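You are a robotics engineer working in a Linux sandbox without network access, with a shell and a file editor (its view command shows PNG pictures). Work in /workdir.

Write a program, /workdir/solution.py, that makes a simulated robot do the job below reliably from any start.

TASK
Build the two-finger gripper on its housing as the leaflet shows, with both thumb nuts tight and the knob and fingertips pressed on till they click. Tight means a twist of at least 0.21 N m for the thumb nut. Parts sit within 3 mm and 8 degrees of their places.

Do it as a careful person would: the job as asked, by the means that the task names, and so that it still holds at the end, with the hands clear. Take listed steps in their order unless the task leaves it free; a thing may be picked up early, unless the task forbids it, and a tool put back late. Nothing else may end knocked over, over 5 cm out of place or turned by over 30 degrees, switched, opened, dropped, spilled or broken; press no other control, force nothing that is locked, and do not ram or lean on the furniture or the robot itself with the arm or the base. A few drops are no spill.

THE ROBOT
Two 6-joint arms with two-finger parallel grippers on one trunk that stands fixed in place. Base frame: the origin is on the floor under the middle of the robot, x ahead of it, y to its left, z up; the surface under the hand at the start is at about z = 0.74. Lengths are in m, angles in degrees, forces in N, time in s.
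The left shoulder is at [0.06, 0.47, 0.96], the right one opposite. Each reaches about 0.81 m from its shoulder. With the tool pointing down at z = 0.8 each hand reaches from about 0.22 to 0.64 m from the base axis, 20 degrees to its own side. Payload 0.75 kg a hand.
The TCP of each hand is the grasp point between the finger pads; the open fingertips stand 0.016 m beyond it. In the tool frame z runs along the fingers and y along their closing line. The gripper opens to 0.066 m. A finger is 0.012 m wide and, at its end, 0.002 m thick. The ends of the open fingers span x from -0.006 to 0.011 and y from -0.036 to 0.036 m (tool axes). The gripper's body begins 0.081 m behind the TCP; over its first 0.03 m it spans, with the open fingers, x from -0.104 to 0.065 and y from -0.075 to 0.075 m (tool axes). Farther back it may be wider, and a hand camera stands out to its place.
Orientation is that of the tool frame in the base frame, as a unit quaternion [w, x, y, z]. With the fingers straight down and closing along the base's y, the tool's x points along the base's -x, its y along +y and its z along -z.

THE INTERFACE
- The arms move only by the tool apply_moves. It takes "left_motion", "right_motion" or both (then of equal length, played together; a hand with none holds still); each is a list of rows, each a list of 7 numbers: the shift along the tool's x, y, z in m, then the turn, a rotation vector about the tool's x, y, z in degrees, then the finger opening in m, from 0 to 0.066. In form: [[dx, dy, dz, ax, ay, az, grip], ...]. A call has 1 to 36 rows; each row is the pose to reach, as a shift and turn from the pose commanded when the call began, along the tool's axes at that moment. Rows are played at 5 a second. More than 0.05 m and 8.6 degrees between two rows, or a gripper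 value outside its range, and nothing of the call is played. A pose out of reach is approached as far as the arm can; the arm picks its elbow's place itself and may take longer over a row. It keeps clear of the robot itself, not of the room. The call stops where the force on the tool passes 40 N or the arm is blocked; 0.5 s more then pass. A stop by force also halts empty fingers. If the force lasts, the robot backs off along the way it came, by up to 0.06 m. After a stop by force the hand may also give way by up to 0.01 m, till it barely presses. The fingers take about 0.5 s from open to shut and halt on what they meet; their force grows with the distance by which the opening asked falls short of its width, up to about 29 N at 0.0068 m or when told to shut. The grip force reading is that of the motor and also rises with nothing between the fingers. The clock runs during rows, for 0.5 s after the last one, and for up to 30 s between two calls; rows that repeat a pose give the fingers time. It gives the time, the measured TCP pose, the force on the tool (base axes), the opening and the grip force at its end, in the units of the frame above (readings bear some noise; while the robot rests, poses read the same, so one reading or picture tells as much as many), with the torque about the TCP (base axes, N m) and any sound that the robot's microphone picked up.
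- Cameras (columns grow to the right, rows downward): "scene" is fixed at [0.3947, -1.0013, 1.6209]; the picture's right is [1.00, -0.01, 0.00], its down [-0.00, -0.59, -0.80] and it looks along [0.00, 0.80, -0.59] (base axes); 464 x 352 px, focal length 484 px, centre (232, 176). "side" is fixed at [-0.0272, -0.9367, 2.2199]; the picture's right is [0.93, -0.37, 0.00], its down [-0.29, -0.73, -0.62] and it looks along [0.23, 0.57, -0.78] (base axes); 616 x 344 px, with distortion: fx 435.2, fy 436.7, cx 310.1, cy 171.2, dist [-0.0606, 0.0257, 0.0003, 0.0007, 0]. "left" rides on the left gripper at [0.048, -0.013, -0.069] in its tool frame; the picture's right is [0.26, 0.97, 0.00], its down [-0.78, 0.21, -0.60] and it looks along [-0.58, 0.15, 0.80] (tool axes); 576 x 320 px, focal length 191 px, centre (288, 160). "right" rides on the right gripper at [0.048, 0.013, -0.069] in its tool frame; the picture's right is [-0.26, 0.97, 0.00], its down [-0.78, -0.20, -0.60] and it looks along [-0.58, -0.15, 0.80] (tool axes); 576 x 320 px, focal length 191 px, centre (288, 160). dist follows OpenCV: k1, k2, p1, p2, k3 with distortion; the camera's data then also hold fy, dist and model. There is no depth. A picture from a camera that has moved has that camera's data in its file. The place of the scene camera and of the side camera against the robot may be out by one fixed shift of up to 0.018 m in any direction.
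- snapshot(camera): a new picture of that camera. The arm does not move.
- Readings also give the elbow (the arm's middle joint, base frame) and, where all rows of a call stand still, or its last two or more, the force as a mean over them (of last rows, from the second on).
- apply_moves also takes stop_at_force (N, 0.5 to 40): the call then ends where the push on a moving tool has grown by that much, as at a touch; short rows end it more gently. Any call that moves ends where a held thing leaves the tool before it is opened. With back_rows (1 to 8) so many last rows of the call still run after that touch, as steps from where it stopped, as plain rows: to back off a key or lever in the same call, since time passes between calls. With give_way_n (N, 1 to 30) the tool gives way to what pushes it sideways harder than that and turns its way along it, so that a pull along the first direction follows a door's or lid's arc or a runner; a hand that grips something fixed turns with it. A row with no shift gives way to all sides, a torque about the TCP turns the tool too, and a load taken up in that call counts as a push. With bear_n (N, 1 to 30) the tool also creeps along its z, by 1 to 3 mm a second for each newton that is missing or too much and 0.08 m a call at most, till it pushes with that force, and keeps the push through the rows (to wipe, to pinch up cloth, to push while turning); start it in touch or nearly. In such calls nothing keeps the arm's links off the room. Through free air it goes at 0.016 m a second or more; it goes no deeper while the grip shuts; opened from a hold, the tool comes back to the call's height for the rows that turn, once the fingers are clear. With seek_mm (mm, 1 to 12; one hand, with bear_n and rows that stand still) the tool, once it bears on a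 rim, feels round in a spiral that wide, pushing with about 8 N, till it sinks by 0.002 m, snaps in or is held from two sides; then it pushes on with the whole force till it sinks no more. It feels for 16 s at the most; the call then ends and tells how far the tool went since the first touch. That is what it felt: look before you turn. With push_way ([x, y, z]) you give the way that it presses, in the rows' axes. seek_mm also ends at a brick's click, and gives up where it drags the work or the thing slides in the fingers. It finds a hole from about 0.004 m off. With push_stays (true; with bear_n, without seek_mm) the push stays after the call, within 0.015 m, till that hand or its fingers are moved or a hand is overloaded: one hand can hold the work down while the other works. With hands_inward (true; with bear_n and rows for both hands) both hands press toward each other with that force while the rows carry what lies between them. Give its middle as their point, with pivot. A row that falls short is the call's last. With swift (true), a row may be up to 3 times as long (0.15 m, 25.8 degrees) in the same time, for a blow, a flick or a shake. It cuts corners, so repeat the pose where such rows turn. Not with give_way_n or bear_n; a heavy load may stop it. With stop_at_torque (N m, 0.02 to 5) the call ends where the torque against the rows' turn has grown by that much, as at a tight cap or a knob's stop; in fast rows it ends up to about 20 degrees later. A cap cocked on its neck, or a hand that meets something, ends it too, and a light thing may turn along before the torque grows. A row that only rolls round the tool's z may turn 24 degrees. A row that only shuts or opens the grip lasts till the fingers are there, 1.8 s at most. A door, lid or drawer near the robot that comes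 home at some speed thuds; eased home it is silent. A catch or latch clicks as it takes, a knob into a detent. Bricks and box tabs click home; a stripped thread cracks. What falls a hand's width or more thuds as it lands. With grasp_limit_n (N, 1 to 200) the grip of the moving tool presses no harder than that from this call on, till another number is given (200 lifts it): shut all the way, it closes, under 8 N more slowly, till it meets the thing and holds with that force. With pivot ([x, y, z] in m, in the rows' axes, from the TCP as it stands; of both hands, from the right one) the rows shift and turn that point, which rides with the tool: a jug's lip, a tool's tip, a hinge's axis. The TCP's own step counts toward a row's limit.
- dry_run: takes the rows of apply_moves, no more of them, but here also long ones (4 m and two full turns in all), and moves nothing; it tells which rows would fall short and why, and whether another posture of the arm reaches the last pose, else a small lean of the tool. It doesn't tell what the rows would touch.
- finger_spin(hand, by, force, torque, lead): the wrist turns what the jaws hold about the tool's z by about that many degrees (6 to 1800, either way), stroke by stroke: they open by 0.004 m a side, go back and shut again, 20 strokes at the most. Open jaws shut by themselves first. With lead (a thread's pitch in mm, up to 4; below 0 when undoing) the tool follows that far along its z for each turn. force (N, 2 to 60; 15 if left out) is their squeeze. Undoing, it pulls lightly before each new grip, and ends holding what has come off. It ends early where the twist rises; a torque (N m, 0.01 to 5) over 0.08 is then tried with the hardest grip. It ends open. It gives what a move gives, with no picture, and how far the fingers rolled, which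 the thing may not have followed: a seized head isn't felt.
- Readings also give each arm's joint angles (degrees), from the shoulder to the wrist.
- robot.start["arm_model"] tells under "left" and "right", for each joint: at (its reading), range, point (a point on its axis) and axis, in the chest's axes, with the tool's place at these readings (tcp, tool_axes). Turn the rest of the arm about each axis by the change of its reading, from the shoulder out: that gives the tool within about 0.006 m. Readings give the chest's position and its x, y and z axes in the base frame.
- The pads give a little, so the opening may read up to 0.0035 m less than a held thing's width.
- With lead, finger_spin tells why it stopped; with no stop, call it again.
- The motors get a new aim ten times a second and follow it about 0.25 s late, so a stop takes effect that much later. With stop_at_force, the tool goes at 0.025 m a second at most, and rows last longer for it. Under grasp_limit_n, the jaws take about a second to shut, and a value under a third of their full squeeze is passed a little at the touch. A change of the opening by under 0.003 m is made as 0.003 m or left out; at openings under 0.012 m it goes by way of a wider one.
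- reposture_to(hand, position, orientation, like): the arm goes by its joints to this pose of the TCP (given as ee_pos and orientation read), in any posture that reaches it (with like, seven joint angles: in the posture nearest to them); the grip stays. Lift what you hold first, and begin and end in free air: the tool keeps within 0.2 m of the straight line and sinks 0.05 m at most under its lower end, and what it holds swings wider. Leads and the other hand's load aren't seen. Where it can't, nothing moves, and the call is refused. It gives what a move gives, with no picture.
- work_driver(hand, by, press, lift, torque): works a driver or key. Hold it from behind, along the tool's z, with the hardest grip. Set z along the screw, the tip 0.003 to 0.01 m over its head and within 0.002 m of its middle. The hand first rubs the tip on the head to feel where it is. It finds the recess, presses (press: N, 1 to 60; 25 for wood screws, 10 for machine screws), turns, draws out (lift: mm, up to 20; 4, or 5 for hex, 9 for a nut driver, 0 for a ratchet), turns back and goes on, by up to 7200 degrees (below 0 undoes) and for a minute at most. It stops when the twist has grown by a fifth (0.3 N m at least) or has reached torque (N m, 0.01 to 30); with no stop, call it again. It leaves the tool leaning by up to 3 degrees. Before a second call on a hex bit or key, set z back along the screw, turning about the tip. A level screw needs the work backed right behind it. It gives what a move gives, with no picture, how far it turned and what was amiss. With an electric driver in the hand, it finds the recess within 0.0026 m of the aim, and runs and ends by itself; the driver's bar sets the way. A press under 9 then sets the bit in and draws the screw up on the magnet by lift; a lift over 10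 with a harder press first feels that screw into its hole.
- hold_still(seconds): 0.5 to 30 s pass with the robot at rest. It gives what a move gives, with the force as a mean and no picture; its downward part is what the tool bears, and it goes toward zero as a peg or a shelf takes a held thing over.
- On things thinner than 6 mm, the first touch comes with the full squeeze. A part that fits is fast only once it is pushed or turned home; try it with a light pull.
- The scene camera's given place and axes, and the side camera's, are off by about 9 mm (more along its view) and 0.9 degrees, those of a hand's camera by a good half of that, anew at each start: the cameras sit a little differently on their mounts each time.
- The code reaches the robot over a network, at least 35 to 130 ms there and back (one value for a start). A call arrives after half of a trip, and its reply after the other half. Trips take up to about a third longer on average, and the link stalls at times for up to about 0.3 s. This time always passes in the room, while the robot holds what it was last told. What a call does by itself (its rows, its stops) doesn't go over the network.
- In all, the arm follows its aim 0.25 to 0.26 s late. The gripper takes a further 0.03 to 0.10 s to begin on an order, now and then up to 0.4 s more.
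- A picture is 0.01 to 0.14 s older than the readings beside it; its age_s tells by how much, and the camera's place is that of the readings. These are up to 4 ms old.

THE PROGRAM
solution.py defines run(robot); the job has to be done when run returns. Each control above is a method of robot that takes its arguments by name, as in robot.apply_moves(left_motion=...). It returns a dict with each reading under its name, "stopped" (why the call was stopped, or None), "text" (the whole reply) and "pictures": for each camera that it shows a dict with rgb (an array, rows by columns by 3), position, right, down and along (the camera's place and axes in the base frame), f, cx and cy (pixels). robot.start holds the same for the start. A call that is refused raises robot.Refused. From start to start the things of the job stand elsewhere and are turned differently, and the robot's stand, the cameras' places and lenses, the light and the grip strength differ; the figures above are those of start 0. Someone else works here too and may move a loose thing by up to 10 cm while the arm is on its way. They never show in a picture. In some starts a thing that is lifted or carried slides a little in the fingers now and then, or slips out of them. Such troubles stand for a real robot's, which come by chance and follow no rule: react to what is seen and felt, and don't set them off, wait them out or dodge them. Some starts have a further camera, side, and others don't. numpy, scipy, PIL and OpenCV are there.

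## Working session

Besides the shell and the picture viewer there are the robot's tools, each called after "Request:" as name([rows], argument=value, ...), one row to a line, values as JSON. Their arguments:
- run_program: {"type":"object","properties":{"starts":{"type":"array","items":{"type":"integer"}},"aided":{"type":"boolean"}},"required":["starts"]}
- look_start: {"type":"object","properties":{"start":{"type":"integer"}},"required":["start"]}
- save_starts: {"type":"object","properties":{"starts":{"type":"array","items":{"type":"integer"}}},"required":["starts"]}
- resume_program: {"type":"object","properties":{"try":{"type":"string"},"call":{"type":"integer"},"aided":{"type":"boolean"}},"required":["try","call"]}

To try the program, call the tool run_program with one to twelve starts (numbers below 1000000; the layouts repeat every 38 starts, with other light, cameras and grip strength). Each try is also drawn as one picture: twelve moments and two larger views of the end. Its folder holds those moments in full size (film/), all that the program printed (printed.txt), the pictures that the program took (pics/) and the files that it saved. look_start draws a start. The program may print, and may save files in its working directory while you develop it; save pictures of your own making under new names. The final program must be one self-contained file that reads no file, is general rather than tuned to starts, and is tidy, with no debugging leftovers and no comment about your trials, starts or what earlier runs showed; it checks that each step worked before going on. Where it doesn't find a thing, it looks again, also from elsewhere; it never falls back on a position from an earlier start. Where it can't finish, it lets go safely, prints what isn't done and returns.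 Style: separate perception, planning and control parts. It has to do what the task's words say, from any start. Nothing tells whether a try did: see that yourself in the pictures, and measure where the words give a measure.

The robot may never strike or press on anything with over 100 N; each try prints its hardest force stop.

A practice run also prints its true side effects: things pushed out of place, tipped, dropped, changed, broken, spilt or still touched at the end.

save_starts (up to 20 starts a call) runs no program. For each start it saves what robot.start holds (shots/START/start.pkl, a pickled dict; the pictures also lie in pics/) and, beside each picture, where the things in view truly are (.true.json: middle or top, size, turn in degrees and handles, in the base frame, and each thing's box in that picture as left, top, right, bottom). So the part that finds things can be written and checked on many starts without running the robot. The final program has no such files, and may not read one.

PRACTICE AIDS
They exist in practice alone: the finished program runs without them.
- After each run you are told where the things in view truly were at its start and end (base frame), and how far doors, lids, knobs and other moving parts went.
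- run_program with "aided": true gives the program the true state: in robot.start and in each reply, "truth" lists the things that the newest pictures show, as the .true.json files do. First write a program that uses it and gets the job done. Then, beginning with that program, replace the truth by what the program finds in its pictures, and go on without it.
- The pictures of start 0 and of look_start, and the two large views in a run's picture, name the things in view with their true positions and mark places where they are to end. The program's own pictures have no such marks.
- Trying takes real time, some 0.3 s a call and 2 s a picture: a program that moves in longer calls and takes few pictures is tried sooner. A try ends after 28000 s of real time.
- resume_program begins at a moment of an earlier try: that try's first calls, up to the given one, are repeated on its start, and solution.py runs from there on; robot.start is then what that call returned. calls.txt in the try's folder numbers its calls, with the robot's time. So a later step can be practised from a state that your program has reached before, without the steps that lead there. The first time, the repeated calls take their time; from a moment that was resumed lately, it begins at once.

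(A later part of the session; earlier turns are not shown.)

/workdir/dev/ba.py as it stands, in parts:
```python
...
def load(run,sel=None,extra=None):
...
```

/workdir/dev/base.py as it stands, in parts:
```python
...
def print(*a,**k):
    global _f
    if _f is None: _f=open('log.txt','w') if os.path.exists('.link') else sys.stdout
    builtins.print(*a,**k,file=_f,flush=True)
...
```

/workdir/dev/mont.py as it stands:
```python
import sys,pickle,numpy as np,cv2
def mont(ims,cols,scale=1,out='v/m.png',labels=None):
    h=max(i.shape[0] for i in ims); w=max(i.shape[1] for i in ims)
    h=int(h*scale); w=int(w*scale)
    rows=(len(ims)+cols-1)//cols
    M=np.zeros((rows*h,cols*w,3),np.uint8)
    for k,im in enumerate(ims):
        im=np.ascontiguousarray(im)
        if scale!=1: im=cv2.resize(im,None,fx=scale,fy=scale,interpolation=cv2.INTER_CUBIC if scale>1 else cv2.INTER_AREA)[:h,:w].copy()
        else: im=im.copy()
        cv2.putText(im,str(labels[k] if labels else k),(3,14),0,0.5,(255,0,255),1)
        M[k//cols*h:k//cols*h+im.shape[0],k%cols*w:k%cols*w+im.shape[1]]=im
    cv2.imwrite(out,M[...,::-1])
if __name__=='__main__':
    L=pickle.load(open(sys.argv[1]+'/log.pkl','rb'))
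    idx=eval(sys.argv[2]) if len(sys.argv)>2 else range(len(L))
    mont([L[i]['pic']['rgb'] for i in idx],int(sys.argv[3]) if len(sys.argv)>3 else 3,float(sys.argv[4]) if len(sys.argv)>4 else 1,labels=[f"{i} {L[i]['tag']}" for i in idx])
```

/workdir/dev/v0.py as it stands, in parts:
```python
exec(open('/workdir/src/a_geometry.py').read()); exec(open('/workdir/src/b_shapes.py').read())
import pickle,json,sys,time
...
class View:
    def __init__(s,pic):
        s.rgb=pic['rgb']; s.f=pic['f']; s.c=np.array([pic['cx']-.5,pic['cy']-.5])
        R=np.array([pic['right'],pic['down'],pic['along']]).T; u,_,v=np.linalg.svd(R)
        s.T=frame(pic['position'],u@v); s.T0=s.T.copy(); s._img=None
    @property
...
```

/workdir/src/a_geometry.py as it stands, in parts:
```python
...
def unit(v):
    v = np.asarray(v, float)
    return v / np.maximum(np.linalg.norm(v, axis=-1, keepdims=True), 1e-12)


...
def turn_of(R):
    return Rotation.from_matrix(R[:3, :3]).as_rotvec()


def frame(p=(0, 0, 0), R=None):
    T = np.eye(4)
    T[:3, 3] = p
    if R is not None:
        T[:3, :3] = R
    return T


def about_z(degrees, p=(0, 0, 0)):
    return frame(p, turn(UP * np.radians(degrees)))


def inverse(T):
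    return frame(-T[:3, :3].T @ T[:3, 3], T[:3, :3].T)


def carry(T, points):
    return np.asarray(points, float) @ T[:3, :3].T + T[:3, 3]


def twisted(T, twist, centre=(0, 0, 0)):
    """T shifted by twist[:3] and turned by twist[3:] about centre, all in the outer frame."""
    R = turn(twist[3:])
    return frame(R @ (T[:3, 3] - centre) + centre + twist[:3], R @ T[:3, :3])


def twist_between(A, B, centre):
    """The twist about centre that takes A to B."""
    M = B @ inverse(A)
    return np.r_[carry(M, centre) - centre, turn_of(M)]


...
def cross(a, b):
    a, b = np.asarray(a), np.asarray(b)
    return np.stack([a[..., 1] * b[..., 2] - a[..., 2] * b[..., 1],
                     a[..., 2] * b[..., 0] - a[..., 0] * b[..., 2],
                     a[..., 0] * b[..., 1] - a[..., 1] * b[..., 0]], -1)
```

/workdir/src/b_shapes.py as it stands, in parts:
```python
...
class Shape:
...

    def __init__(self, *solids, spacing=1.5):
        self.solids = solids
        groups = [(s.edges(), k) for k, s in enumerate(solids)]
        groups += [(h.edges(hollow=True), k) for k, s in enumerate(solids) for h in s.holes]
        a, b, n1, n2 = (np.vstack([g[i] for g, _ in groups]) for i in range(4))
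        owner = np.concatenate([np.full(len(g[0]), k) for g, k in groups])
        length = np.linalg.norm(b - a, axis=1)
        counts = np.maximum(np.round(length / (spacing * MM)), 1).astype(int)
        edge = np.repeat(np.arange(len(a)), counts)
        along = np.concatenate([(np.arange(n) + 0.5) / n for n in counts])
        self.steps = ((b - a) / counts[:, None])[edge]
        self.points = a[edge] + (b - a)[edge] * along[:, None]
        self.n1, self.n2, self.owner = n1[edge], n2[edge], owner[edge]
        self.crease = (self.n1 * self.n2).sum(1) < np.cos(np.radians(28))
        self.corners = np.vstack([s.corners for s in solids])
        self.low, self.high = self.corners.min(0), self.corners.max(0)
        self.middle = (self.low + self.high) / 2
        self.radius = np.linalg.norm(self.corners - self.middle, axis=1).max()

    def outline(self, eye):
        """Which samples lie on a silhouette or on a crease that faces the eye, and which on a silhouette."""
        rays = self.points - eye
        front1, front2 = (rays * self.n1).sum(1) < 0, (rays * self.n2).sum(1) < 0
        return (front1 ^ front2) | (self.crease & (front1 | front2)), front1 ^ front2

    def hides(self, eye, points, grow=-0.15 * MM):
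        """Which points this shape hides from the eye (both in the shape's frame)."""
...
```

View /workdir/v/m.png

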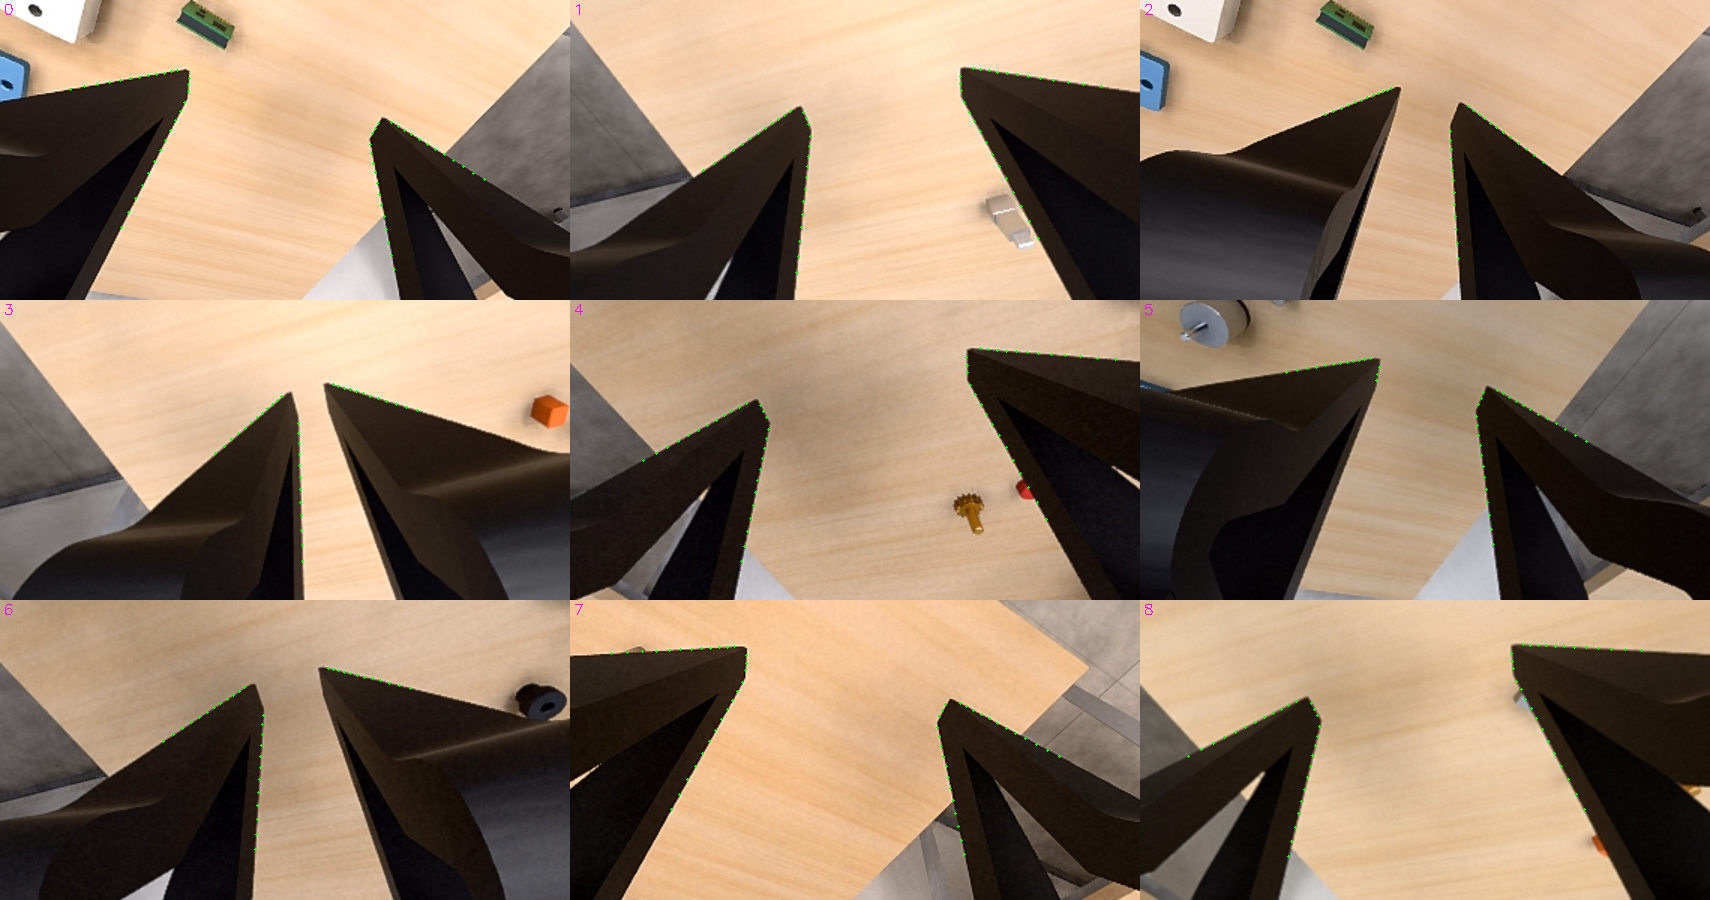

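```bash
cd /workdir; cat > src/d_kinematics.py <<'E'


# ======================================================================================
# Kinematics (joint angles in degrees, signed alike for both arms)
# ======================================================================================

TABLE = 0.74
SHOULDERS = {"left": np.array([0.06, 0.47, 0.96]), "right": np.array([0.06, -0.47, 0.96])}
UPPER_ARM, FOREARM, HAND_LENGTH = np.array([0.06, 0.0, 0.3]), 0.3, 0.1997
JOINT_LOW = np.array([-110.0, -95.0, 11.3, -165.0, 15.0, -170.0])
JOINT_HIGH = np.array([110.0, 66.0, 170.0, 165.0, 122.0, 170.0])
TOOL_DOWN = np.diag([-1.0, 1.0, -1.0])
FULL_OPENING = 0.066


def axis_turn(axis, degrees):
    a = np.radians(degrees)
    R = np.zeros(np.shape(a) + (3, 3))
    i, j = (axis + 1) % 3, (axis + 2) % 3
    R[..., axis, axis] = 1
    R[..., i, i] = R[..., j, j] = np.cos(a)
    R[..., j, i] = np.sin(a)
    R[..., i, j] = -np.sin(a)
    return R


def chain(side, q):
    """The tool's pose, and a point and the direction of each joint's axis. q may hold many postures."""
    q = np.asarray(q, float)
    R, p = np.eye(3), np.broadcast_to(SHOULDERS[side], q.shape[:-1] + (3,))
    points, axes = [], []
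    for k, (axis, link) in enumerate(zip((2, 1, 1, 2, 1, 2), (0 * UP, UPPER_ARM, FOREARM * UP, 0 * UP, 0 * UP, HAND_LENGTH * UP))):
        R = R @ axis_turn(axis, q[..., k])
        points.append(p)
        axes.append(R[..., axis])
        p = p + R @ link
    T = np.zeros(q.shape[:-1] + (4, 4))
    T[..., :3, :3], T[..., :3, 3], T[..., 3, 3] = R, p, 1
    return T, np.stack(points, -2), np.stack(axes, -2)


def forward(side, q):
    return chain(side, q)[0]


def jacobian(side, q, centre):
    """Twist of the tool about centre for each radian of each joint."""
    _, points, axes = chain(side, q)
    return np.hstack([cross(axes, centre - points), axes]).T


def wrist_distance(side, T):
    return np.linalg.norm(T[..., :3, 3] - HAND_LENGTH * T[..., :3, 2] - SHOULDERS[side], axis=-1)


def backward(side, T):
    """Joint angles for a tool pose, elbow up. Out of reach, the arm stretches toward it."""
    w = T[..., :3, 3] - HAND_LENGTH * T[..., :3, 2] - SHOULDERS[side]
    upper, kink = np.linalg.norm(UPPER_ARM), np.arctan2(UPPER_ARM[0], UPPER_ARM[2])
    bend = np.arccos(np.clip(((w ** 2).sum(-1) - upper ** 2 - FOREARM ** 2) / (2 * upper * FOREARM), -1, 1))
    waist = np.degrees(np.arctan2(w[..., 1], w[..., 0]))
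    shoulder = np.degrees(np.arctan2(np.hypot(w[..., 0], w[..., 1]), w[..., 2]) - kink
                          - np.arctan2(FOREARM * np.sin(bend), upper + FOREARM * np.cos(bend)))
    elbow = np.degrees(bend + kink)
    M = np.swapaxes(axis_turn(2, waist) @ axis_turn(1, shoulder + elbow), -1, -2) @ T[..., :3, :3]
    wrist = np.degrees([np.arctan2(M[..., 1, 2], M[..., 0, 2]), np.arccos(np.clip(M[..., 2, 2], -1, 1)),
                        np.arctan2(M[..., 2, 1], -M[..., 2, 0])])
    return np.stack([waist, shoulder, elbow, *wrist], -1)


def leaning(heading, lean):
    """Orientation of a tool that points down and leans toward a heading; its fingers close level."""
    return axis_turn(2, heading) @ axis_turn(1, -np.asarray(lean, float)) @ TOOL_DOWN


def raised(T, height):
    return frame(UP * height) @ T
E
cat > src/e_vision.py <<'E'


# ======================================================================================
# Perception: pictures and edges
# ======================================================================================

def picture_pose(picture):
    u, _, v = np.linalg.svd(np.array([picture["right"], picture["down"], picture["along"]], float).T)
    return frame(picture["position"], u @ v)


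class View:
    """One picture of a hand camera, with the arm's readings and the camera's best known pose."""

    def __init__(self, picture, arm):
        self.arm, self.q, self.opening = arm, arm.q.copy(), arm.opening
        self.read_pose = picture_pose(picture) @ inverse(arm.read_mount)
        self.rgb = np.asarray(picture["rgb"])[..., :3]
        self.size = np.array(self.rgb.shape[1::-1])
        self.focal, self.centre = picture["f"], np.array([picture["cx"], picture["cy"]]) - 0.5
        white = max(float(np.percentile(self.rgb[::4, ::4].max(2), 85)), 40.0)
        self.tones = cv2.GaussianBlur((self.rgb.astype(np.float32) * (0.9 / white)) ** 0.6, (0, 0), 0.6)
        self.refresh()

    def refresh(self):
        self.tool = self.arm.corrected(self.q, self.read_pose)
        self.T = self.tool @ self.arm.mount
        self.eye = self.T[:3, 3]

    def project(self, points):
        P = (points - self.eye) @ self.T[:3, :3]
        return P[..., :2] / np.maximum(P[..., 2:], 1e-3) * self.focal + self.centre

    def contains(self, pixels, margin=3):
        return ((pixels > margin) & (pixels < self.size - 1 - margin)).all(-1)

    def rays(self, pixels):
        flat = (np.asarray(pixels, float) - self.centre) / self.focal
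        return np.concatenate([flat, np.ones(flat.shape[:-1] + (1,))], -1) @ self.T[:3, :3].T

    def on_level(self, pixels, z):
        rays = self.rays(pixels)
        return self.eye + rays * ((z - self.eye[2]) / np.minimum(rays[..., 2:], -1e-3))

    def jaws(self):
        return [(JAW, self.tool @ about_z(0, (0, self.opening / 2, 0))),
                (OTHER_JAW, self.tool @ about_z(0, (0, -self.opening / 2, 0)))]


def hidden_by(eye, points, bodies, grow):
    """Which points are hidden from the eye by one of the bodies, each a shape and its pose."""
    hidden = np.zeros(len(points), bool)
    if not len(points):
        return hidden
    ways = unit(points - eye)
    axis = unit(ways.mean(0))
    spread, far = np.arccos(np.clip((ways @ axis).min(), -1, 1)), np.linalg.norm(points - eye, axis=1).max()
    for shape, T in bodies:
        offset = carry(T, shape.middle) - eye
        distance, radius = np.linalg.norm(offset), shape.radius + grow
        if distance > radius and (distance - radius > far or np.arccos(np.clip(offset @ axis / distance, -1, 1))
                                  > spread + np.arcsin(radius / distance)):
            continue
        back, open_ = inverse(T), np.flatnonzero(~hidden)
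        hidden[open_] = shape.hides(carry(back, eye), carry(back, points[open_]), grow)
    return hidden


def visible_samples(view, shape, T, bodies):
    """The edge samples of a shape that show in a view."""
    eye = carry(inverse(T), view.eye)
    chosen = np.flatnonzero(shape.outline(eye)[0] & shape.marked)
    chosen = chosen[view.contains(view.project(carry(T, shape.points[chosen])))]
    chosen = chosen[~shape.hides(eye, shape.points[chosen])]
    return chosen[~hidden_by(view.eye, carry(T, shape.points[chosen]), bodies, 0.6 * MM)]


class Probe:
    """The picture's edges across each visible edge sample of a posed shape."""

    def __init__(self, view, shape, T, chosen, reach):
        self.chosen = chosen
        self.points = carry(T, shape.points[chosen])
        self.pixels = view.project(self.points)
        along = (view.project(self.points + 0.01 * shape.steps[chosen] @ T[:3, :3].T) - self.pixels) * 100
        self.weights = np.minimum(np.linalg.norm(along, axis=1) / 2.5, 1)
        along = unit(along)
        self.across = np.c_[-along[:, 1], along[:, 0]]
        P = (self.points - view.eye) @ view.T[:3, :3]
        slope = np.c_[self.across, -(self.across * P[:, :2]).sum(1) / P[:, 2]] * (view.focal / P[:, 2:])
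        self.slope = slope @ view.T[:3, :3].T
        offsets = np.arange(-reach - 1, reach + 1.01, 0.5)
        lines = self.pixels[:, None] + self.across[:, None] * offsets[:, None]
        profile = sum(cv2.remap(view.tones, (lines + k * along[:, None]).astype(np.float32), None, cv2.INTER_LINEAR,
                                borderMode=cv2.BORDER_REPLICATE) for k in (-0.8, 0, 0.8)) / 3
        change = np.linalg.norm(profile[:, 2:] - profile[:, :-2], axis=2)
        before, at, after = change[:, :-2], change[:, 1:-1], change[:, 2:]
        peaks = np.where((at > before) & (at >= after), at, 0)
        best = np.argsort(-peaks, 1)[:, :4]
        before, at, after, peaks = (np.take_along_axis(a, best, 1) for a in (before, at, after, peaks))
        self.found = offsets[2:-2][best] + (peaks > 0) * 0.25 * (before - after) / np.minimum(before - 2 * at + after, -1e-9)
        self.strength = peaks ** 2 / (peaks ** 2 + 0.05 ** 2) * np.minimum(1, 1.5 * peaks / (peaks[:, :1] + 1e-6))

    def rates(self, centre):
        """Pixels that each sample moves across its edge for a twist of the shape about centre."""
        return np.c_[self.slope, cross(self.points - centre, self.slope)]

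    def match(self, shift, sigma):
        """For samples moved by shift: where their edges lie, and how far that is trusted."""
        likely = self.strength * np.exp(-0.5 * ((self.found - shift[:, None]) / sigma) ** 2)
        total = likely.sum(1)
        return ((likely * self.found).sum(1) / (total + 1e-9),
                self.weights * (self.strength * likely).sum(1) / (total + 0.15))


# ======================================================================================
# Perception: one filter for the arms' calibration and the poses of all things
# ======================================================================================

def spread(shift, angle):
    """Six standard deviations from mm and degrees, each one number or three."""
    return np.r_[np.ones(3) * shift * MM, np.ones(3) * np.radians(angle)]


def twist_map(R, origin, centre):
    """Turns a twist about origin in the axes R into a twist about centre in the base frame."""
    M = np.zeros((6, 6))
    M[:3, :3] = M[3:, 3:] = R
    M[:3, 3:] = cross(R.T, centre - origin).T
    return M


class Thing:
    """A part or fixture. Its pose is kept against its parent: the table (None), an arm or the housing."""

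    def __init__(self, kind, local, slot):
        self.kind, self.shape, self.local, self.slot = kind, kind.shape, local, slot
        self.parent = None
        self.lost = False

    def pose(self, view=None):
        if self.parent is None:
            return self.local
        return (view.tool if view and view.arm is self.parent else self.parent.pose()) @ self.local


class Fit:
    """How well a thing's edges agreed with a picture."""

    def __init__(self, seen=0.0, quality=0.0):
        self.seen, self.quality = seen, quality


class Scene:
    """Keeps the things' poses and the arms' calibration, with their joint covariance."""

    SCALES = ((40, 18.0), (24, 10.0), (14, 5.0), (7, 2.5), (4, 1.2), (3, 0.8))
    JOINT_DOUBT = np.radians([1.2, 1.0, 1.0, 2.5, 1.5, 2.5])
    JOINT_DRIFT = np.radians([0.02, 0.04, 0.06, 0.08, 0.08, 0.05])

    def __init__(self, arms):
        self.arms, self.things = arms, []
        self.slots = {arm: np.arange(12) + 12 * k for k, arm in enumerate(arms)}
        self.P = np.diag(np.tile(np.r_[self.JOINT_DOUBT, spread(4.5, 0.6)], len(arms)) ** 2)
        self.last_posture = {arm: arm.q.copy() for arm in arms}

    def add(self, kind, pose, doubt):
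        thing = Thing(kind, pose, np.arange(6) + len(self.P))
        self.P = np.pad(self.P, (0, 6))
        self.things.append(thing)
        self.put(thing, None, pose, doubt)
        return thing

    def put(self, thing, parent, local, doubt):
        """Sets a thing's pose anew."""
        thing.parent, thing.local, thing.lost = parent, local, False
        self.P[thing.slot], self.P[:, thing.slot] = 0, 0
        self.loosen(thing, doubt)

    def loosen(self, thing, doubt, axes=np.eye(3)):
        """Allows for a thing having moved; axes are those of the doubt in its parent's frame."""
        M = twist_map(axes, 0 * UP, 0 * UP) * doubt
        self.P[np.ix_(thing.slot, thing.slot)] += M @ M.T

    def hand_over(self, thing, parent):
        """Gives a thing another parent where it stands."""
        pose, base = thing.pose(), parent.pose() if parent else np.eye(4)
        F = np.eye(len(self.P))
        F[thing.slot] = twist_map(base[:3, :3].T, 0 * UP, 0 * UP) @ (self.motion(thing, pose[:3, 3]) - self.motion(parent, pose[:3, 3]))
        self.P = F @ self.P @ F.T
        thing.parent, thing.local = parent, inverse(base) @ pose

    def motion(self, body, centre, view=None):
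        """The twist of a thing or an arm's tool about centre for each entry of the state."""
        M = np.zeros((6, len(self.P)))
        if isinstance(body, Thing):
            M = self.motion(body.parent, centre, view)
            pose = body.pose(view)
            M[:, body.slot] = twist_map(pose[:3, :3] @ body.local[:3, :3].T, pose[:3, 3], centre)
        elif body is not None:
            q = view.q if view and view.arm is body else body.q
            M[:, self.slots[body][:6]] = jacobian(body.side, q + body.offsets, centre)
        return M

    def shift(self, x):
        for arm, slot in self.slots.items():
            arm.offsets = arm.offsets + np.degrees(x[slot[:6]])
            arm.mount = twisted(arm.mount, x[slot[6:]], arm.mount[:3, 3])
        for thing in self.things:
            thing.local = twisted(thing.local, x[thing.slot], thing.local[:3, 3])

    def pin(self, thing, error, doubt):
        """Takes in that a thing's pose in the base frame lacks the twist error, known to within doubt."""
        A = self.motion(thing, thing.pose()[:3, 3])
        gain = self.P @ A.T @ np.linalg.inv(A @ self.P @ A.T + np.diag(doubt ** 2))
        self.shift(gain @ error)
        self.P = self.P - gain @ A @ self.P
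        self.P = (self.P + self.P.T) / 2

    def bodies(self, view, but=None):
        return [(t.shape, t.pose(view)) for t in self.things if t is not but and not t.lost] + view.jaws()

    def _model(self, view, targets):
        """For the targets' twists against the camera: their poses, Jacobian and what the state leaves unexplained."""
        poses = [target.pose(view) if isinstance(target, Thing) else view.jaws()[target][1] for target in targets]
        shapes = [target.shape if isinstance(target, Thing) else view.jaws()[target][0] for target in targets]
        A, wobble, noise, centres = [], [], np.zeros((6 * len(targets),) * 2), []
        for k, (target, shape, pose) in enumerate(zip(targets, shapes, poses)):
            body = target if isinstance(target, Thing) else view.arm
            centre = carry(pose, shape.middle)
            camera = self.motion(view.arm, centre, view)
            camera[:, self.slots[view.arm][6:]] = twist_map(view.tool[:3, :3], view.eye, centre)
            A.append(self.motion(body, centre, view) - camera)
            rides = body is view.arm or body.parent is view.arm
            wobble.append(twist_map(np.eye(3), view.tool[:3, 3], centre) * spread(0.25, 0.08) * (not rides))
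            distance, ray = np.linalg.norm(centre - view.eye), unit(centre - view.eye)
            blur = 0.25 * distance / view.focal + 0.05 * MM
            block = np.diag(np.repeat([blur, blur / shape.radius], 3) ** 2)
            block[:3, :3] += np.outer(ray, ray) * (1.2 * blur * distance / shape.radius) ** 2
            noise[6 * k:6 * k + 6, 6 * k:6 * k + 6] = block
            centres.append(centre)
        wobble = np.vstack(wobble)
        return shapes, poses, centres, np.vstack(A), noise + wobble @ wobble.T

    def _fit(self, view, targets):
        """Fits the targets from coarse to fine; moves the state and returns what it takes to finish or undo that."""
        moved, extra = np.zeros(len(self.P)), np.zeros((len(targets), 6))
        fits, probes = [Fit() for _ in targets], [None] * len(targets)
        scales = None
        while scales is None or scales:
            view.refresh()
            shapes, poses, centres, A, noise = self._model(view, targets)
            S = A @ self.P @ A.T + noise
            if scales is None:
                doubts = [view.focal * np.sqrt(np.trace(S[6 * k:6 * k + 3, 6 * k:6 * k + 3]) / 3 + np.trace(
                    S[6 * k + 3:6 * k + 6, 6 * k + 3:6 * k + 6]) * shapes[k].radius ** 2 / 12) / np.linalg.norm(c - view.eye)
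                    for k, c in enumerate(centres)]
                scales = [s for s in self.SCALES if s[1] <= max(1.6 * max(doubts), 1.3)] + [self.SCALES[-1]]
            reach, sigma = scales.pop(0)
            rates = []
            for k, target in enumerate(targets):
                pose, probes[k] = twisted(poses[k], extra[k], centres[k]), None
                if sigma <= max(2.5 * doubts[k], 2.5):
                    others = [b for b in self.bodies(view, target) if b[0] is not shapes[k] or isinstance(target, Thing)]
                    chosen = visible_samples(view, shapes[k], pose, others)
                    if len(chosen) >= 6:
                        probes[k] = Probe(view, shapes[k], pose, chosen[::2] if sigma > 2 and len(chosen) > 150 else chosen, reach)
                rates.append(probes[k] and probes[k].rates(centres[k]))
            prior, r = np.linalg.inv(S), extra.copy()
            for _ in range(6):
                H, b = prior.copy(), -prior @ A @ moved
                for k, (probe, J) in enumerate(zip(probes, rates)):
                    if probe:
                        found, weight = probe.match(J @ (r[k] - extra[k]), sigma)
                        fits[k] = Fit(probe.weights.sum(), weight.sum() / probe.weights.sum())
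                        weighted = J.T * (weight * 0.35 / sigma ** 2)
                        H[6 * k:6 * k + 6, 6 * k:6 * k + 6] += weighted @ J
                        b[6 * k:6 * k + 6] += weighted @ (found + J @ extra[k])
                    else:
                        fits[k] = Fit()
                r = np.linalg.solve(H, b).reshape(-1, 6)
            pull = prior @ (r.ravel() + A @ moved)
            step = self.P @ A.T @ pull - moved
            self.shift(step)
            moved, extra = moved + step, (noise @ pull).reshape(-1, 6)
        gain = self.P @ A.T
        return fits, self.P - gain @ (prior - prior @ np.linalg.solve(H, prior)) @ gain.T

    def state(self):
        return ([(a.offsets, a.mount) for a in self.arms], [(t.parent, t.local, t.lost) for t in self.things], self.P.copy())

    def restore(self, state):
        for arm, (offsets, mount) in zip(self.arms, state[0]):
            arm.offsets, arm.mount = offsets, mount
        for thing, (parent, local, lost) in zip(self.things, state[1]):
            thing.parent, thing.local, thing.lost = parent, local, lost
        self.P = state[2].copy()

    def in_view(self, view, within):
        near = [t for t in self.things if not t.lost and t.parent not in [a for a in self.arms if a is not view.arm]]
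        middles = [carry(t.pose(view), t.shape.middle) for t in near]
        return [t for t, m in zip(near, middles) if np.linalg.norm(m - view.eye) < within + 2 * t.shape.radius
                and view.contains(view.project(m), -view.focal * t.shape.radius / np.linalg.norm(m - view.eye))]

    def observe(self, view, things=None, least=0.42):
        """Takes a picture in. Things that don't fit it are left as they were. Returns the fit of each."""
        travel = np.abs(view.q - self.last_posture[view.arm]).sum()
        self.last_posture[view.arm] = view.q
        slot = self.slots[view.arm][:6]
        self.P[slot, slot] += self.JOINT_DRIFT ** 2 * travel / 60
        view.refresh()
        targets = [0, 1] + list(self.in_view(view, 0.28) if things is None else things)
        before, results = self.state(), {}
        while targets:
            fits, P = self._fit(view, targets)
            results.update(zip(targets, fits))
            good = [t for t, fit in zip(targets, fits) if fit.quality >= least or not fit.seen]
            if len(good) == len(targets):
                self.P = (P + P.T) / 2
                break
            self.restore(before)
            targets = [t for t in good if results[t].seen]
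        view.refresh()
        return results
E
cat > src/h_control.py <<'E'


# ======================================================================================
# Control: one arm
# ======================================================================================

class Arm:
    """Moves one arm by its joints, allowing for their slack and for the calibration that the scene keeps."""

    SLACK_MIDDLE = np.array([0.0, 0.75, -0.4, 0.0, 0.8, 0.0])
    SLACK_HALF = np.array([0.17, 1.25, 0.6, 0.25, 0.35, 0.35])

    def __init__(self, robot, side):
        self.robot, self.side = robot, side
        self.signs = np.array([1, 1, 1, 1, 1, 1]) if side == "right" else np.array([-1, 1, 1, -1, 1, -1])
        self.offsets = np.zeros(6)
        self.read(robot.start)
        self.read_mount = inverse(self.read_pose) @ picture_pose(robot.start["pictures"][side])
        self.mount = self.read_mount.copy()
        self.aim, self.grip = self.q.copy(), min(self.opening, FULL_OPENING)
        self.lags = {way: self.SLACK_MIDDLE - way * self.SLACK_HALF for way in (1, -1)}
        self.ways = np.zeros(6)

    def read(self, reply):
        def value(name):
            return np.array(reply[f"{self.side}_{name}"], float)

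        w, x, y, z = value("orientation")
        self.read_pose = frame(value("ee_pos"), Rotation.from_quat([x, y, z, w]).as_matrix())
        q, tcp = value("joint angles")[[0, 1, 3, 4, 5, 6]] * self.signs, self.read_pose[:3, 3]
        J = jacobian(self.side, q, tcp)[:3] * np.radians(1)
        self.q = q + J.T @ np.linalg.solve(J @ J.T + np.eye(3) * (1.5 * MM) ** 2, tcp - forward(self.side, q)[:3, 3])
        self.force, self.moment = value("contact_force"), value("moment")
        self.opening, self.reply = float(value("opening")), reply

    def corrected(self, q, read_pose):
        return forward(self.side, q + self.offsets) @ inverse(forward(self.side, q)) @ read_pose

    def pose(self):
        return self.corrected(self.q, self.read_pose)

    def joints_for(self, T):
        return backward(self.side, T) - self.offsets

    def look(self):
        view = View(self.robot.snapshot(camera=self.side)["pictures"][self.side], self)
        self.read_pose = view.read_pose
        return view

    def play(self, aims, grip=None, **options):
        """Sends joint aims as rows. False where the robot stopped or fell short."""
        self.grip = self.grip if grip is None else float(np.clip(grip, 0, FULL_OPENING))
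        for first in range(0, len(aims), 36):
            part = np.array(aims[first:first + 36])
            steps = inverse(forward(self.side, self.aim)) @ forward(self.side, part)
            rows = [[*map(float, T[:3, 3]), *map(float, np.degrees(turn_of(T))), self.grip] for T in steps]
            reply = self.robot.apply_moves(**{self.side + "_motion": rows}, **options)
            self.read(reply)
            self.aim = part[-1]
            if reply["stopped"] or "commanded pose is now" in reply["text"] or "out of reach" in reply["text"]:
                self.aim, self.ways = self.q.copy(), np.zeros(6)
                return False
        return True

    def _aim_for(self, q, ways):
        return q - np.where(ways > 0, self.lags[1], self.lags[-1])

    def _learn(self, before, ways, asked):
        """Updates each joint's lag from a free move."""
        lag, gone = self.q - self.aim, (self.q - before) * ways
        for k in np.flatnonzero(ways):
            way = int(ways[k])
            change = lag[k] - self.lags[way][k]
            if gone[k] < min(0.08, 0.5 * abs(asked[k])):
                change -= way * 0.12 * self.SLACK_HALF[k]
            self.lags[way][k] += change
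            self.lags[-way][k] += change * (0.7 if abs(asked[k]) > 3 else 0.3)
        middle = (self.lags[1] + self.lags[-1]) / 2
        half = np.clip((self.lags[-1] - self.lags[1]) / 2, 0.4 * self.SLACK_HALF, 1.6 * self.SLACK_HALF)
        for k in range(6):
            way = int(self.ways[k])
            if way:
                self.lags[-way][k] = self.lags[way][k] + 2 * way * half[k]
            else:
                self.lags[1][k], self.lags[-1][k] = middle[k] - half[k], middle[k] + half[k]

    def follow(self, path, grip=None, rest=1, free=True, **options):
        """Goes through joint postures, each aim leading by the lag of the way that the joint turns."""
        aims, aim, last, ways = [], self.aim.copy(), self.q.copy(), np.zeros(6)
        for q in path:
            turning = np.abs(q - last) > 0.035
            ways[turning], last[turning] = np.sign(q - last)[turning], q[turning]
            aim = np.where(turning, self._aim_for(q, ways), aim)
            aim[2] = max(aim[2], JOINT_LOW[2] + 4)
            aims += self._rows_to(aims[-1] if aims else self.aim, aim, options.get("swift"))
        before = self.q.copy()
        self.ways = np.where(ways != 0, ways, self.ways)
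        done = self.play(aims + [aim] * rest, grip, **options)
        if done and free:
            self._learn(before if len(path) < 8 else self.q - ways, ways, path[-1] - before)
        return done

    def _rows_to(self, start, end, swift):
        a, b = forward(self.side, np.array([start, end]))
        size = max(np.linalg.norm(b[:3, 3] - a[:3, 3]) / 0.047, np.degrees(np.linalg.norm(turn_of(inverse(a) @ b))) / 8.2)
        count = int(size / (3 if swift else 1)) + 1
        return [start + (end - start) * (k + 1) / count for k in range(count)]

    def line(self, goal, step=6 * MM):
        """Postures along the straight line to a pose."""
        start = self.pose()
        twist = twist_between(start, goal, start[:3, 3])
        count = int(max(np.linalg.norm(twist[:3]) / step, np.degrees(np.linalg.norm(twist[3:])) / (step * 400))) + 1
        drift = self.q - self.joints_for(start)
        return [self.joints_for(twisted(start, twist * (k + 1) / count, start[:3, 3])) + drift for k in range(count)]

    def glide(self, goal, step=6 * MM, **options):
        return self.follow(self.line(goal, step), **options)

    def error(self, goal, point):
        """The twist that takes the tool to goal, about a point given in the tool's frame."""
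        pose = self.pose()
        return twist_between(pose, goal, carry(pose, point))

    def trim(self, goal, point, allowed):
        """The posture that puts a point of the tool within allowed of goal, sparing the joints with most slack."""
        J = jacobian(self.side, self.q + self.offsets, carry(self.pose(), point)) * np.radians(1) / allowed[:, None]
        error = self.error(goal, point) / allowed
        for still in ([1, 2], [1], [2], []):
            used = [k for k in range(6) if k not in still]
            change = np.zeros(6)
            change[used] = np.linalg.solve(J[:, used].T @ J[:, used] + 0.5 * np.eye(len(used)), J[:, used].T @ error)
            if np.abs(J @ change - error).max() < 0.7:
                break
        return self.q + change

    def settle(self, goal, allowed, point=np.zeros(3), tries=6):
        """Trims the tool in free air until it is within allowed of goal."""
        for _ in range(tries):
            if (np.abs(self.error(goal, point)) < allowed).all():
                return True
            start, end = self.q, self.trim(goal, point, allowed)
            self.follow([start + (end - start) * k for k in (0.5, 1.0)], rest=1)
        return bool((np.abs(self.error(goal, point)) < allowed).all())

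    def set_grip(self, opening, force=None, rows=3):
        options = {} if force is None else {"grasp_limit_n": force}
        return self.play([self.aim] * rows, opening, **options)
E
python3 - <<'E'
s=open('/workdir/src/b_shapes.py').read()
s=s.replace('''    def __init__(self, *solids, spacing=1.5):
        self.solids = solids
''','''    def __init__(self, *solids, spacing=1.5, marked=None):
        """marked picks, from the samples' places in mm, those that pictures are to be searched for."""
        self.solids = solids
''').replace('''        self.corners = np.vstack([s.corners for s in solids])
        self.low''','''        self.marked = marked(*(self.points / MM).T) if marked else np.ones(len(self.points), bool)
        self.corners = np.vstack([s.corners for s in solids])
        self.low''')
open('/workdir/src/b_shapes.py','w').write(s)
E
python3 - <<'E'
import pickle,numpy as np
for f in 'a_geometry b_shapes d_kinematics'.split(): exec(open(f'/workdir/src/{f}.py').read())
import json
for st in range(28):
    S=pickle.load(open(f'/workdir/shots/{st}/start.pkl','rb')); o=[]
    for side in('left','right'):
        q=np.array(S[side+'_joint angles'])[[0,1,3,4,5,6]]*([1]*6 if side=='right' else [-1,1,1,-1,1,-1])
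        T=forward(side,q); o+=[np.linalg.norm(T[:3,3]-S[side+'_ee_pos'])*1e3,np.abs(backward(side,T)-q).max(),S[side+'_ee_pos']]
    t=json.load(open(f'/workdir/shots/{st}/pics/000_scene.true.json'))['things'][0]
    print(st,'%.1f %.0e %s %.1f %.0e %s'%tuple(o),t['foot_top_z'],t['centre'][:2],t['yaw'],list(S['pictures']))
E
```

```text
0 0.3 3e-14 [0.4133, 0.3331, 1.0585] 0.5 7e-15 [0.2849, -0.0529, 1.0477] [0.74, 0.844] [0.418, 0.128] -162.0 ['scene', 'right', 'left', 'side']
1 0.5 1e-14 [0.3477, 0.0683, 1.0348] 0.5 3e-14 [0.3124, -0.1667, 1.06] [0.74, 0.844] [0.449, -0.042] -93.0 ['scene', 'right', 'left', 'side']
2 0.4 4e-14 [0.4014, 0.1164, 0.9661] 0.5 1e-14 [0.3028, -0.1837, 1.0839] [0.74, 0.844] [0.462, -0.05] -89.0 ['scene', 'right', 'left', 'side']
3 0.4 1e-14 [0.3269, 0.1366, 0.9914] 0.3 4e-14 [0.3238, -0.1427, 1.024] [0.74, 0.844] [0.465, 0.021] -91.0 ['scene', 'right', 'left', 'side']
4 0.5 1e-14 [0.3094, 0.1731, 1.0741] 0.7 1e-15 [0.3314, -0.1243, 1.0563] [0.74, 0.844] [0.38, -0.055] 86.0 ['scene', 'right', 'left', 'side']
5 0.4 3e-14 [0.2631, 0.1228, 1.0966] 0.7 6e-14 [0.2745, -0.0936, 1.0544] [0.74, 0.844] [0.468, 0.001] 105.0 ['scene', 'right', 'left', 'side']
6 0.4 3e-14 [0.3671, 0.2005, 1.0169] 1.0 7e-15 [0.2794, -0.078, 1.0523] [0.74, 0.844] [0.454, 0.13] -85.0 ['scene', 'right', 'left', 'side']
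7 0.2 3e-14 [0.3878, 0.1571, 0.9676] 0.6 1e-14 [0.2714, -0.1035, 1.0682] [0.74, 0.844] [0.499, -0.081] -88.0 ['scene', 'right', 'left', 'side']
8 0.7 4e-14 [0.347, 0.0729, 1.0386] 0.6 1e-14 [0.3911, -0.3088, 1.0825] [0.74, 0.844] [0.477, 0.063] 6.0 ['scene', 'right', 'left', 'side']
9 0.7 1e-14 [0.3255, 0.1411, 1.0579] 0.5 1e-14 [0.3316, -0.1241, 1.0165] [0.74, 0.844] [0.454, 0.053] -91.0 ['scene', 'right', 'left', 'side']
10 0.4 1e-14 [0.367, 0.2821, 1.0355] 0.7 1e-14 [0.3523, -0.0307, 0.9662] [0.74, 0.844] [0.483, 0.074] 145.0 ['scene', 'right', 'left', 'side']
11 0.1 1e-14 [0.3713, 0.1923, 1.0174] 0.8 3e-14 [0.2682, -0.1102, 1.0768] [0.74, 0.844] [0.522, 0.027] -117.0 ['scene', 'right', 'left', 'side']
12 0.4 4e-14 [0.2769, 0.0875, 1.0791] 0.6 3e-14 [0.3256, -0.1381, 1.0097] [0.74, 0.844] [0.458, -0.099] 64.0 ['scene', 'right', 'left', 'side']
13 0.4 1e-14 [0.3351, 0.2508, 1.0865] 0.5 1e-14 [0.277, -0.0857, 1.0859] [0.74, 0.844] [0.413, 0.125] -88.0 ['scene', 'right', 'left', 'side']
14 0.6 3e-14 [0.2658, 0.1168, 1.0727] 0.3 6e-14 [0.2678, -0.1118, 1.0827] [0.74, 0.844] [0.47, -0.034] -90.0 ['scene', 'right', 'left', 'side']
15 0.5 1e-14 [0.3155, 0.1617, 1.0403] 0.8 1e-14 [0.3302, -0.1282, 1.0267] [0.74, 0.844] [0.396, 0.038] -90.0 ['scene', 'right', 'left', 'side']
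16 0.6 1e-14 [0.3294, 0.1305, 1.0532] 0.6 4e-14 [0.2788, -0.0797, 1.0566] [0.74, 0.844] [0.456, 0.032] 1.0 ['scene', 'right', 'left', 'side']
17 0.4 1e-14 [0.3844, 0.4041, 1.007] 0.4 1e-13 [0.3536, 0.0088, 0.9654] [0.74, 0.844] [0.45, 0.15] -90.0 ['scene', 'right', 'left', 'side']
18 0.6 1e-14 [0.3364, 0.1099, 1.0346] 0.6 3e-14 [0.2638, -0.1204, 1.0799] [0.74, 0.844] [0.404, 0.033] -90.0 ['scene', 'right', 'left', 'side']
19 0.4 4e-14 [0.3531, 0.224, 1.0735] 0.6 1e-14 [0.3346, -0.1166, 1.0259] [0.74, 0.844] [0.463, 0.096] -88.0 ['scene', 'right', 'left', 'side']
20 0.5 4e-14 [0.3688, 0.1975, 1.0349] 0.3 7e-15 [0.3453, -0.0772, 0.9673] [0.74, 0.844] [0.4, 0.05] -90.0 ['scene', 'right', 'left', 'side']
21 0.6 3e-14 [0.3694, 0.1964, 1.0397] 0.2 1e-14 [0.2779, -0.0816, 1.0676] [0.74, 0.844] [0.531, 0.081] 122.0 ['scene', 'right', 'left', 'side']
22 0.6 1e-14 [0.3823, 0.2379, 1.002] 0.5 2e-14 [0.2786, -0.0813, 1.0575] [0.74, 0.844] [0.443, 0.109] -95.0 ['scene', 'right', 'left', 'side']
23 0.5 1e-14 [0.3953, 0.1358, 0.9676] 0.8 1e-14 [0.3335, -0.1177, 0.9975] [0.74, 0.844] [0.413, 0.051] 82.0 ['scene', 'right', 'left', 'side']
24 0.9 3e-14 [0.3476, 0.0689, 1.0314] 0.8 1e-14 [0.3417, -0.2412, 1.0203] [0.74, 0.844] [0.454, -0.043] -87.0 ['scene', 'right', 'left', 'side']
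25 0.5 1e-14 [0.3267, 0.3582, 1.0241] 0.6 4e-14 [0.2877, -0.0367, 1.0599] [0.74, 0.844] [0.374, 0.121] -80.0 ['scene', 'right', 'left', 'side']
26 0.2 7e-15 [0.2713, 0.1028, 1.0701] 0.8 1e-14 [0.3323, -0.1222, 0.9961] [0.74, 0.844] [0.494, -0.067] -88.0 ['scene', 'right', 'left', 'side']
27 0.5 1e-14 [0.2847, 0.0564, 1.0476] 1.1 7e-14 [0.4239, -0.2811, 1.0046] [0.74, 0.844] [0.426, -0.07] 81.0 ['scene', 'right', 'left', 'side']
```

```bash
cd /workdir; python3 dev/mont.py runs/008_start15 "[3,4,6,7,8,9,12,13,15,16,18,19,21,27,28,30,36,37]" 3 1
```

```text
(no output)
```

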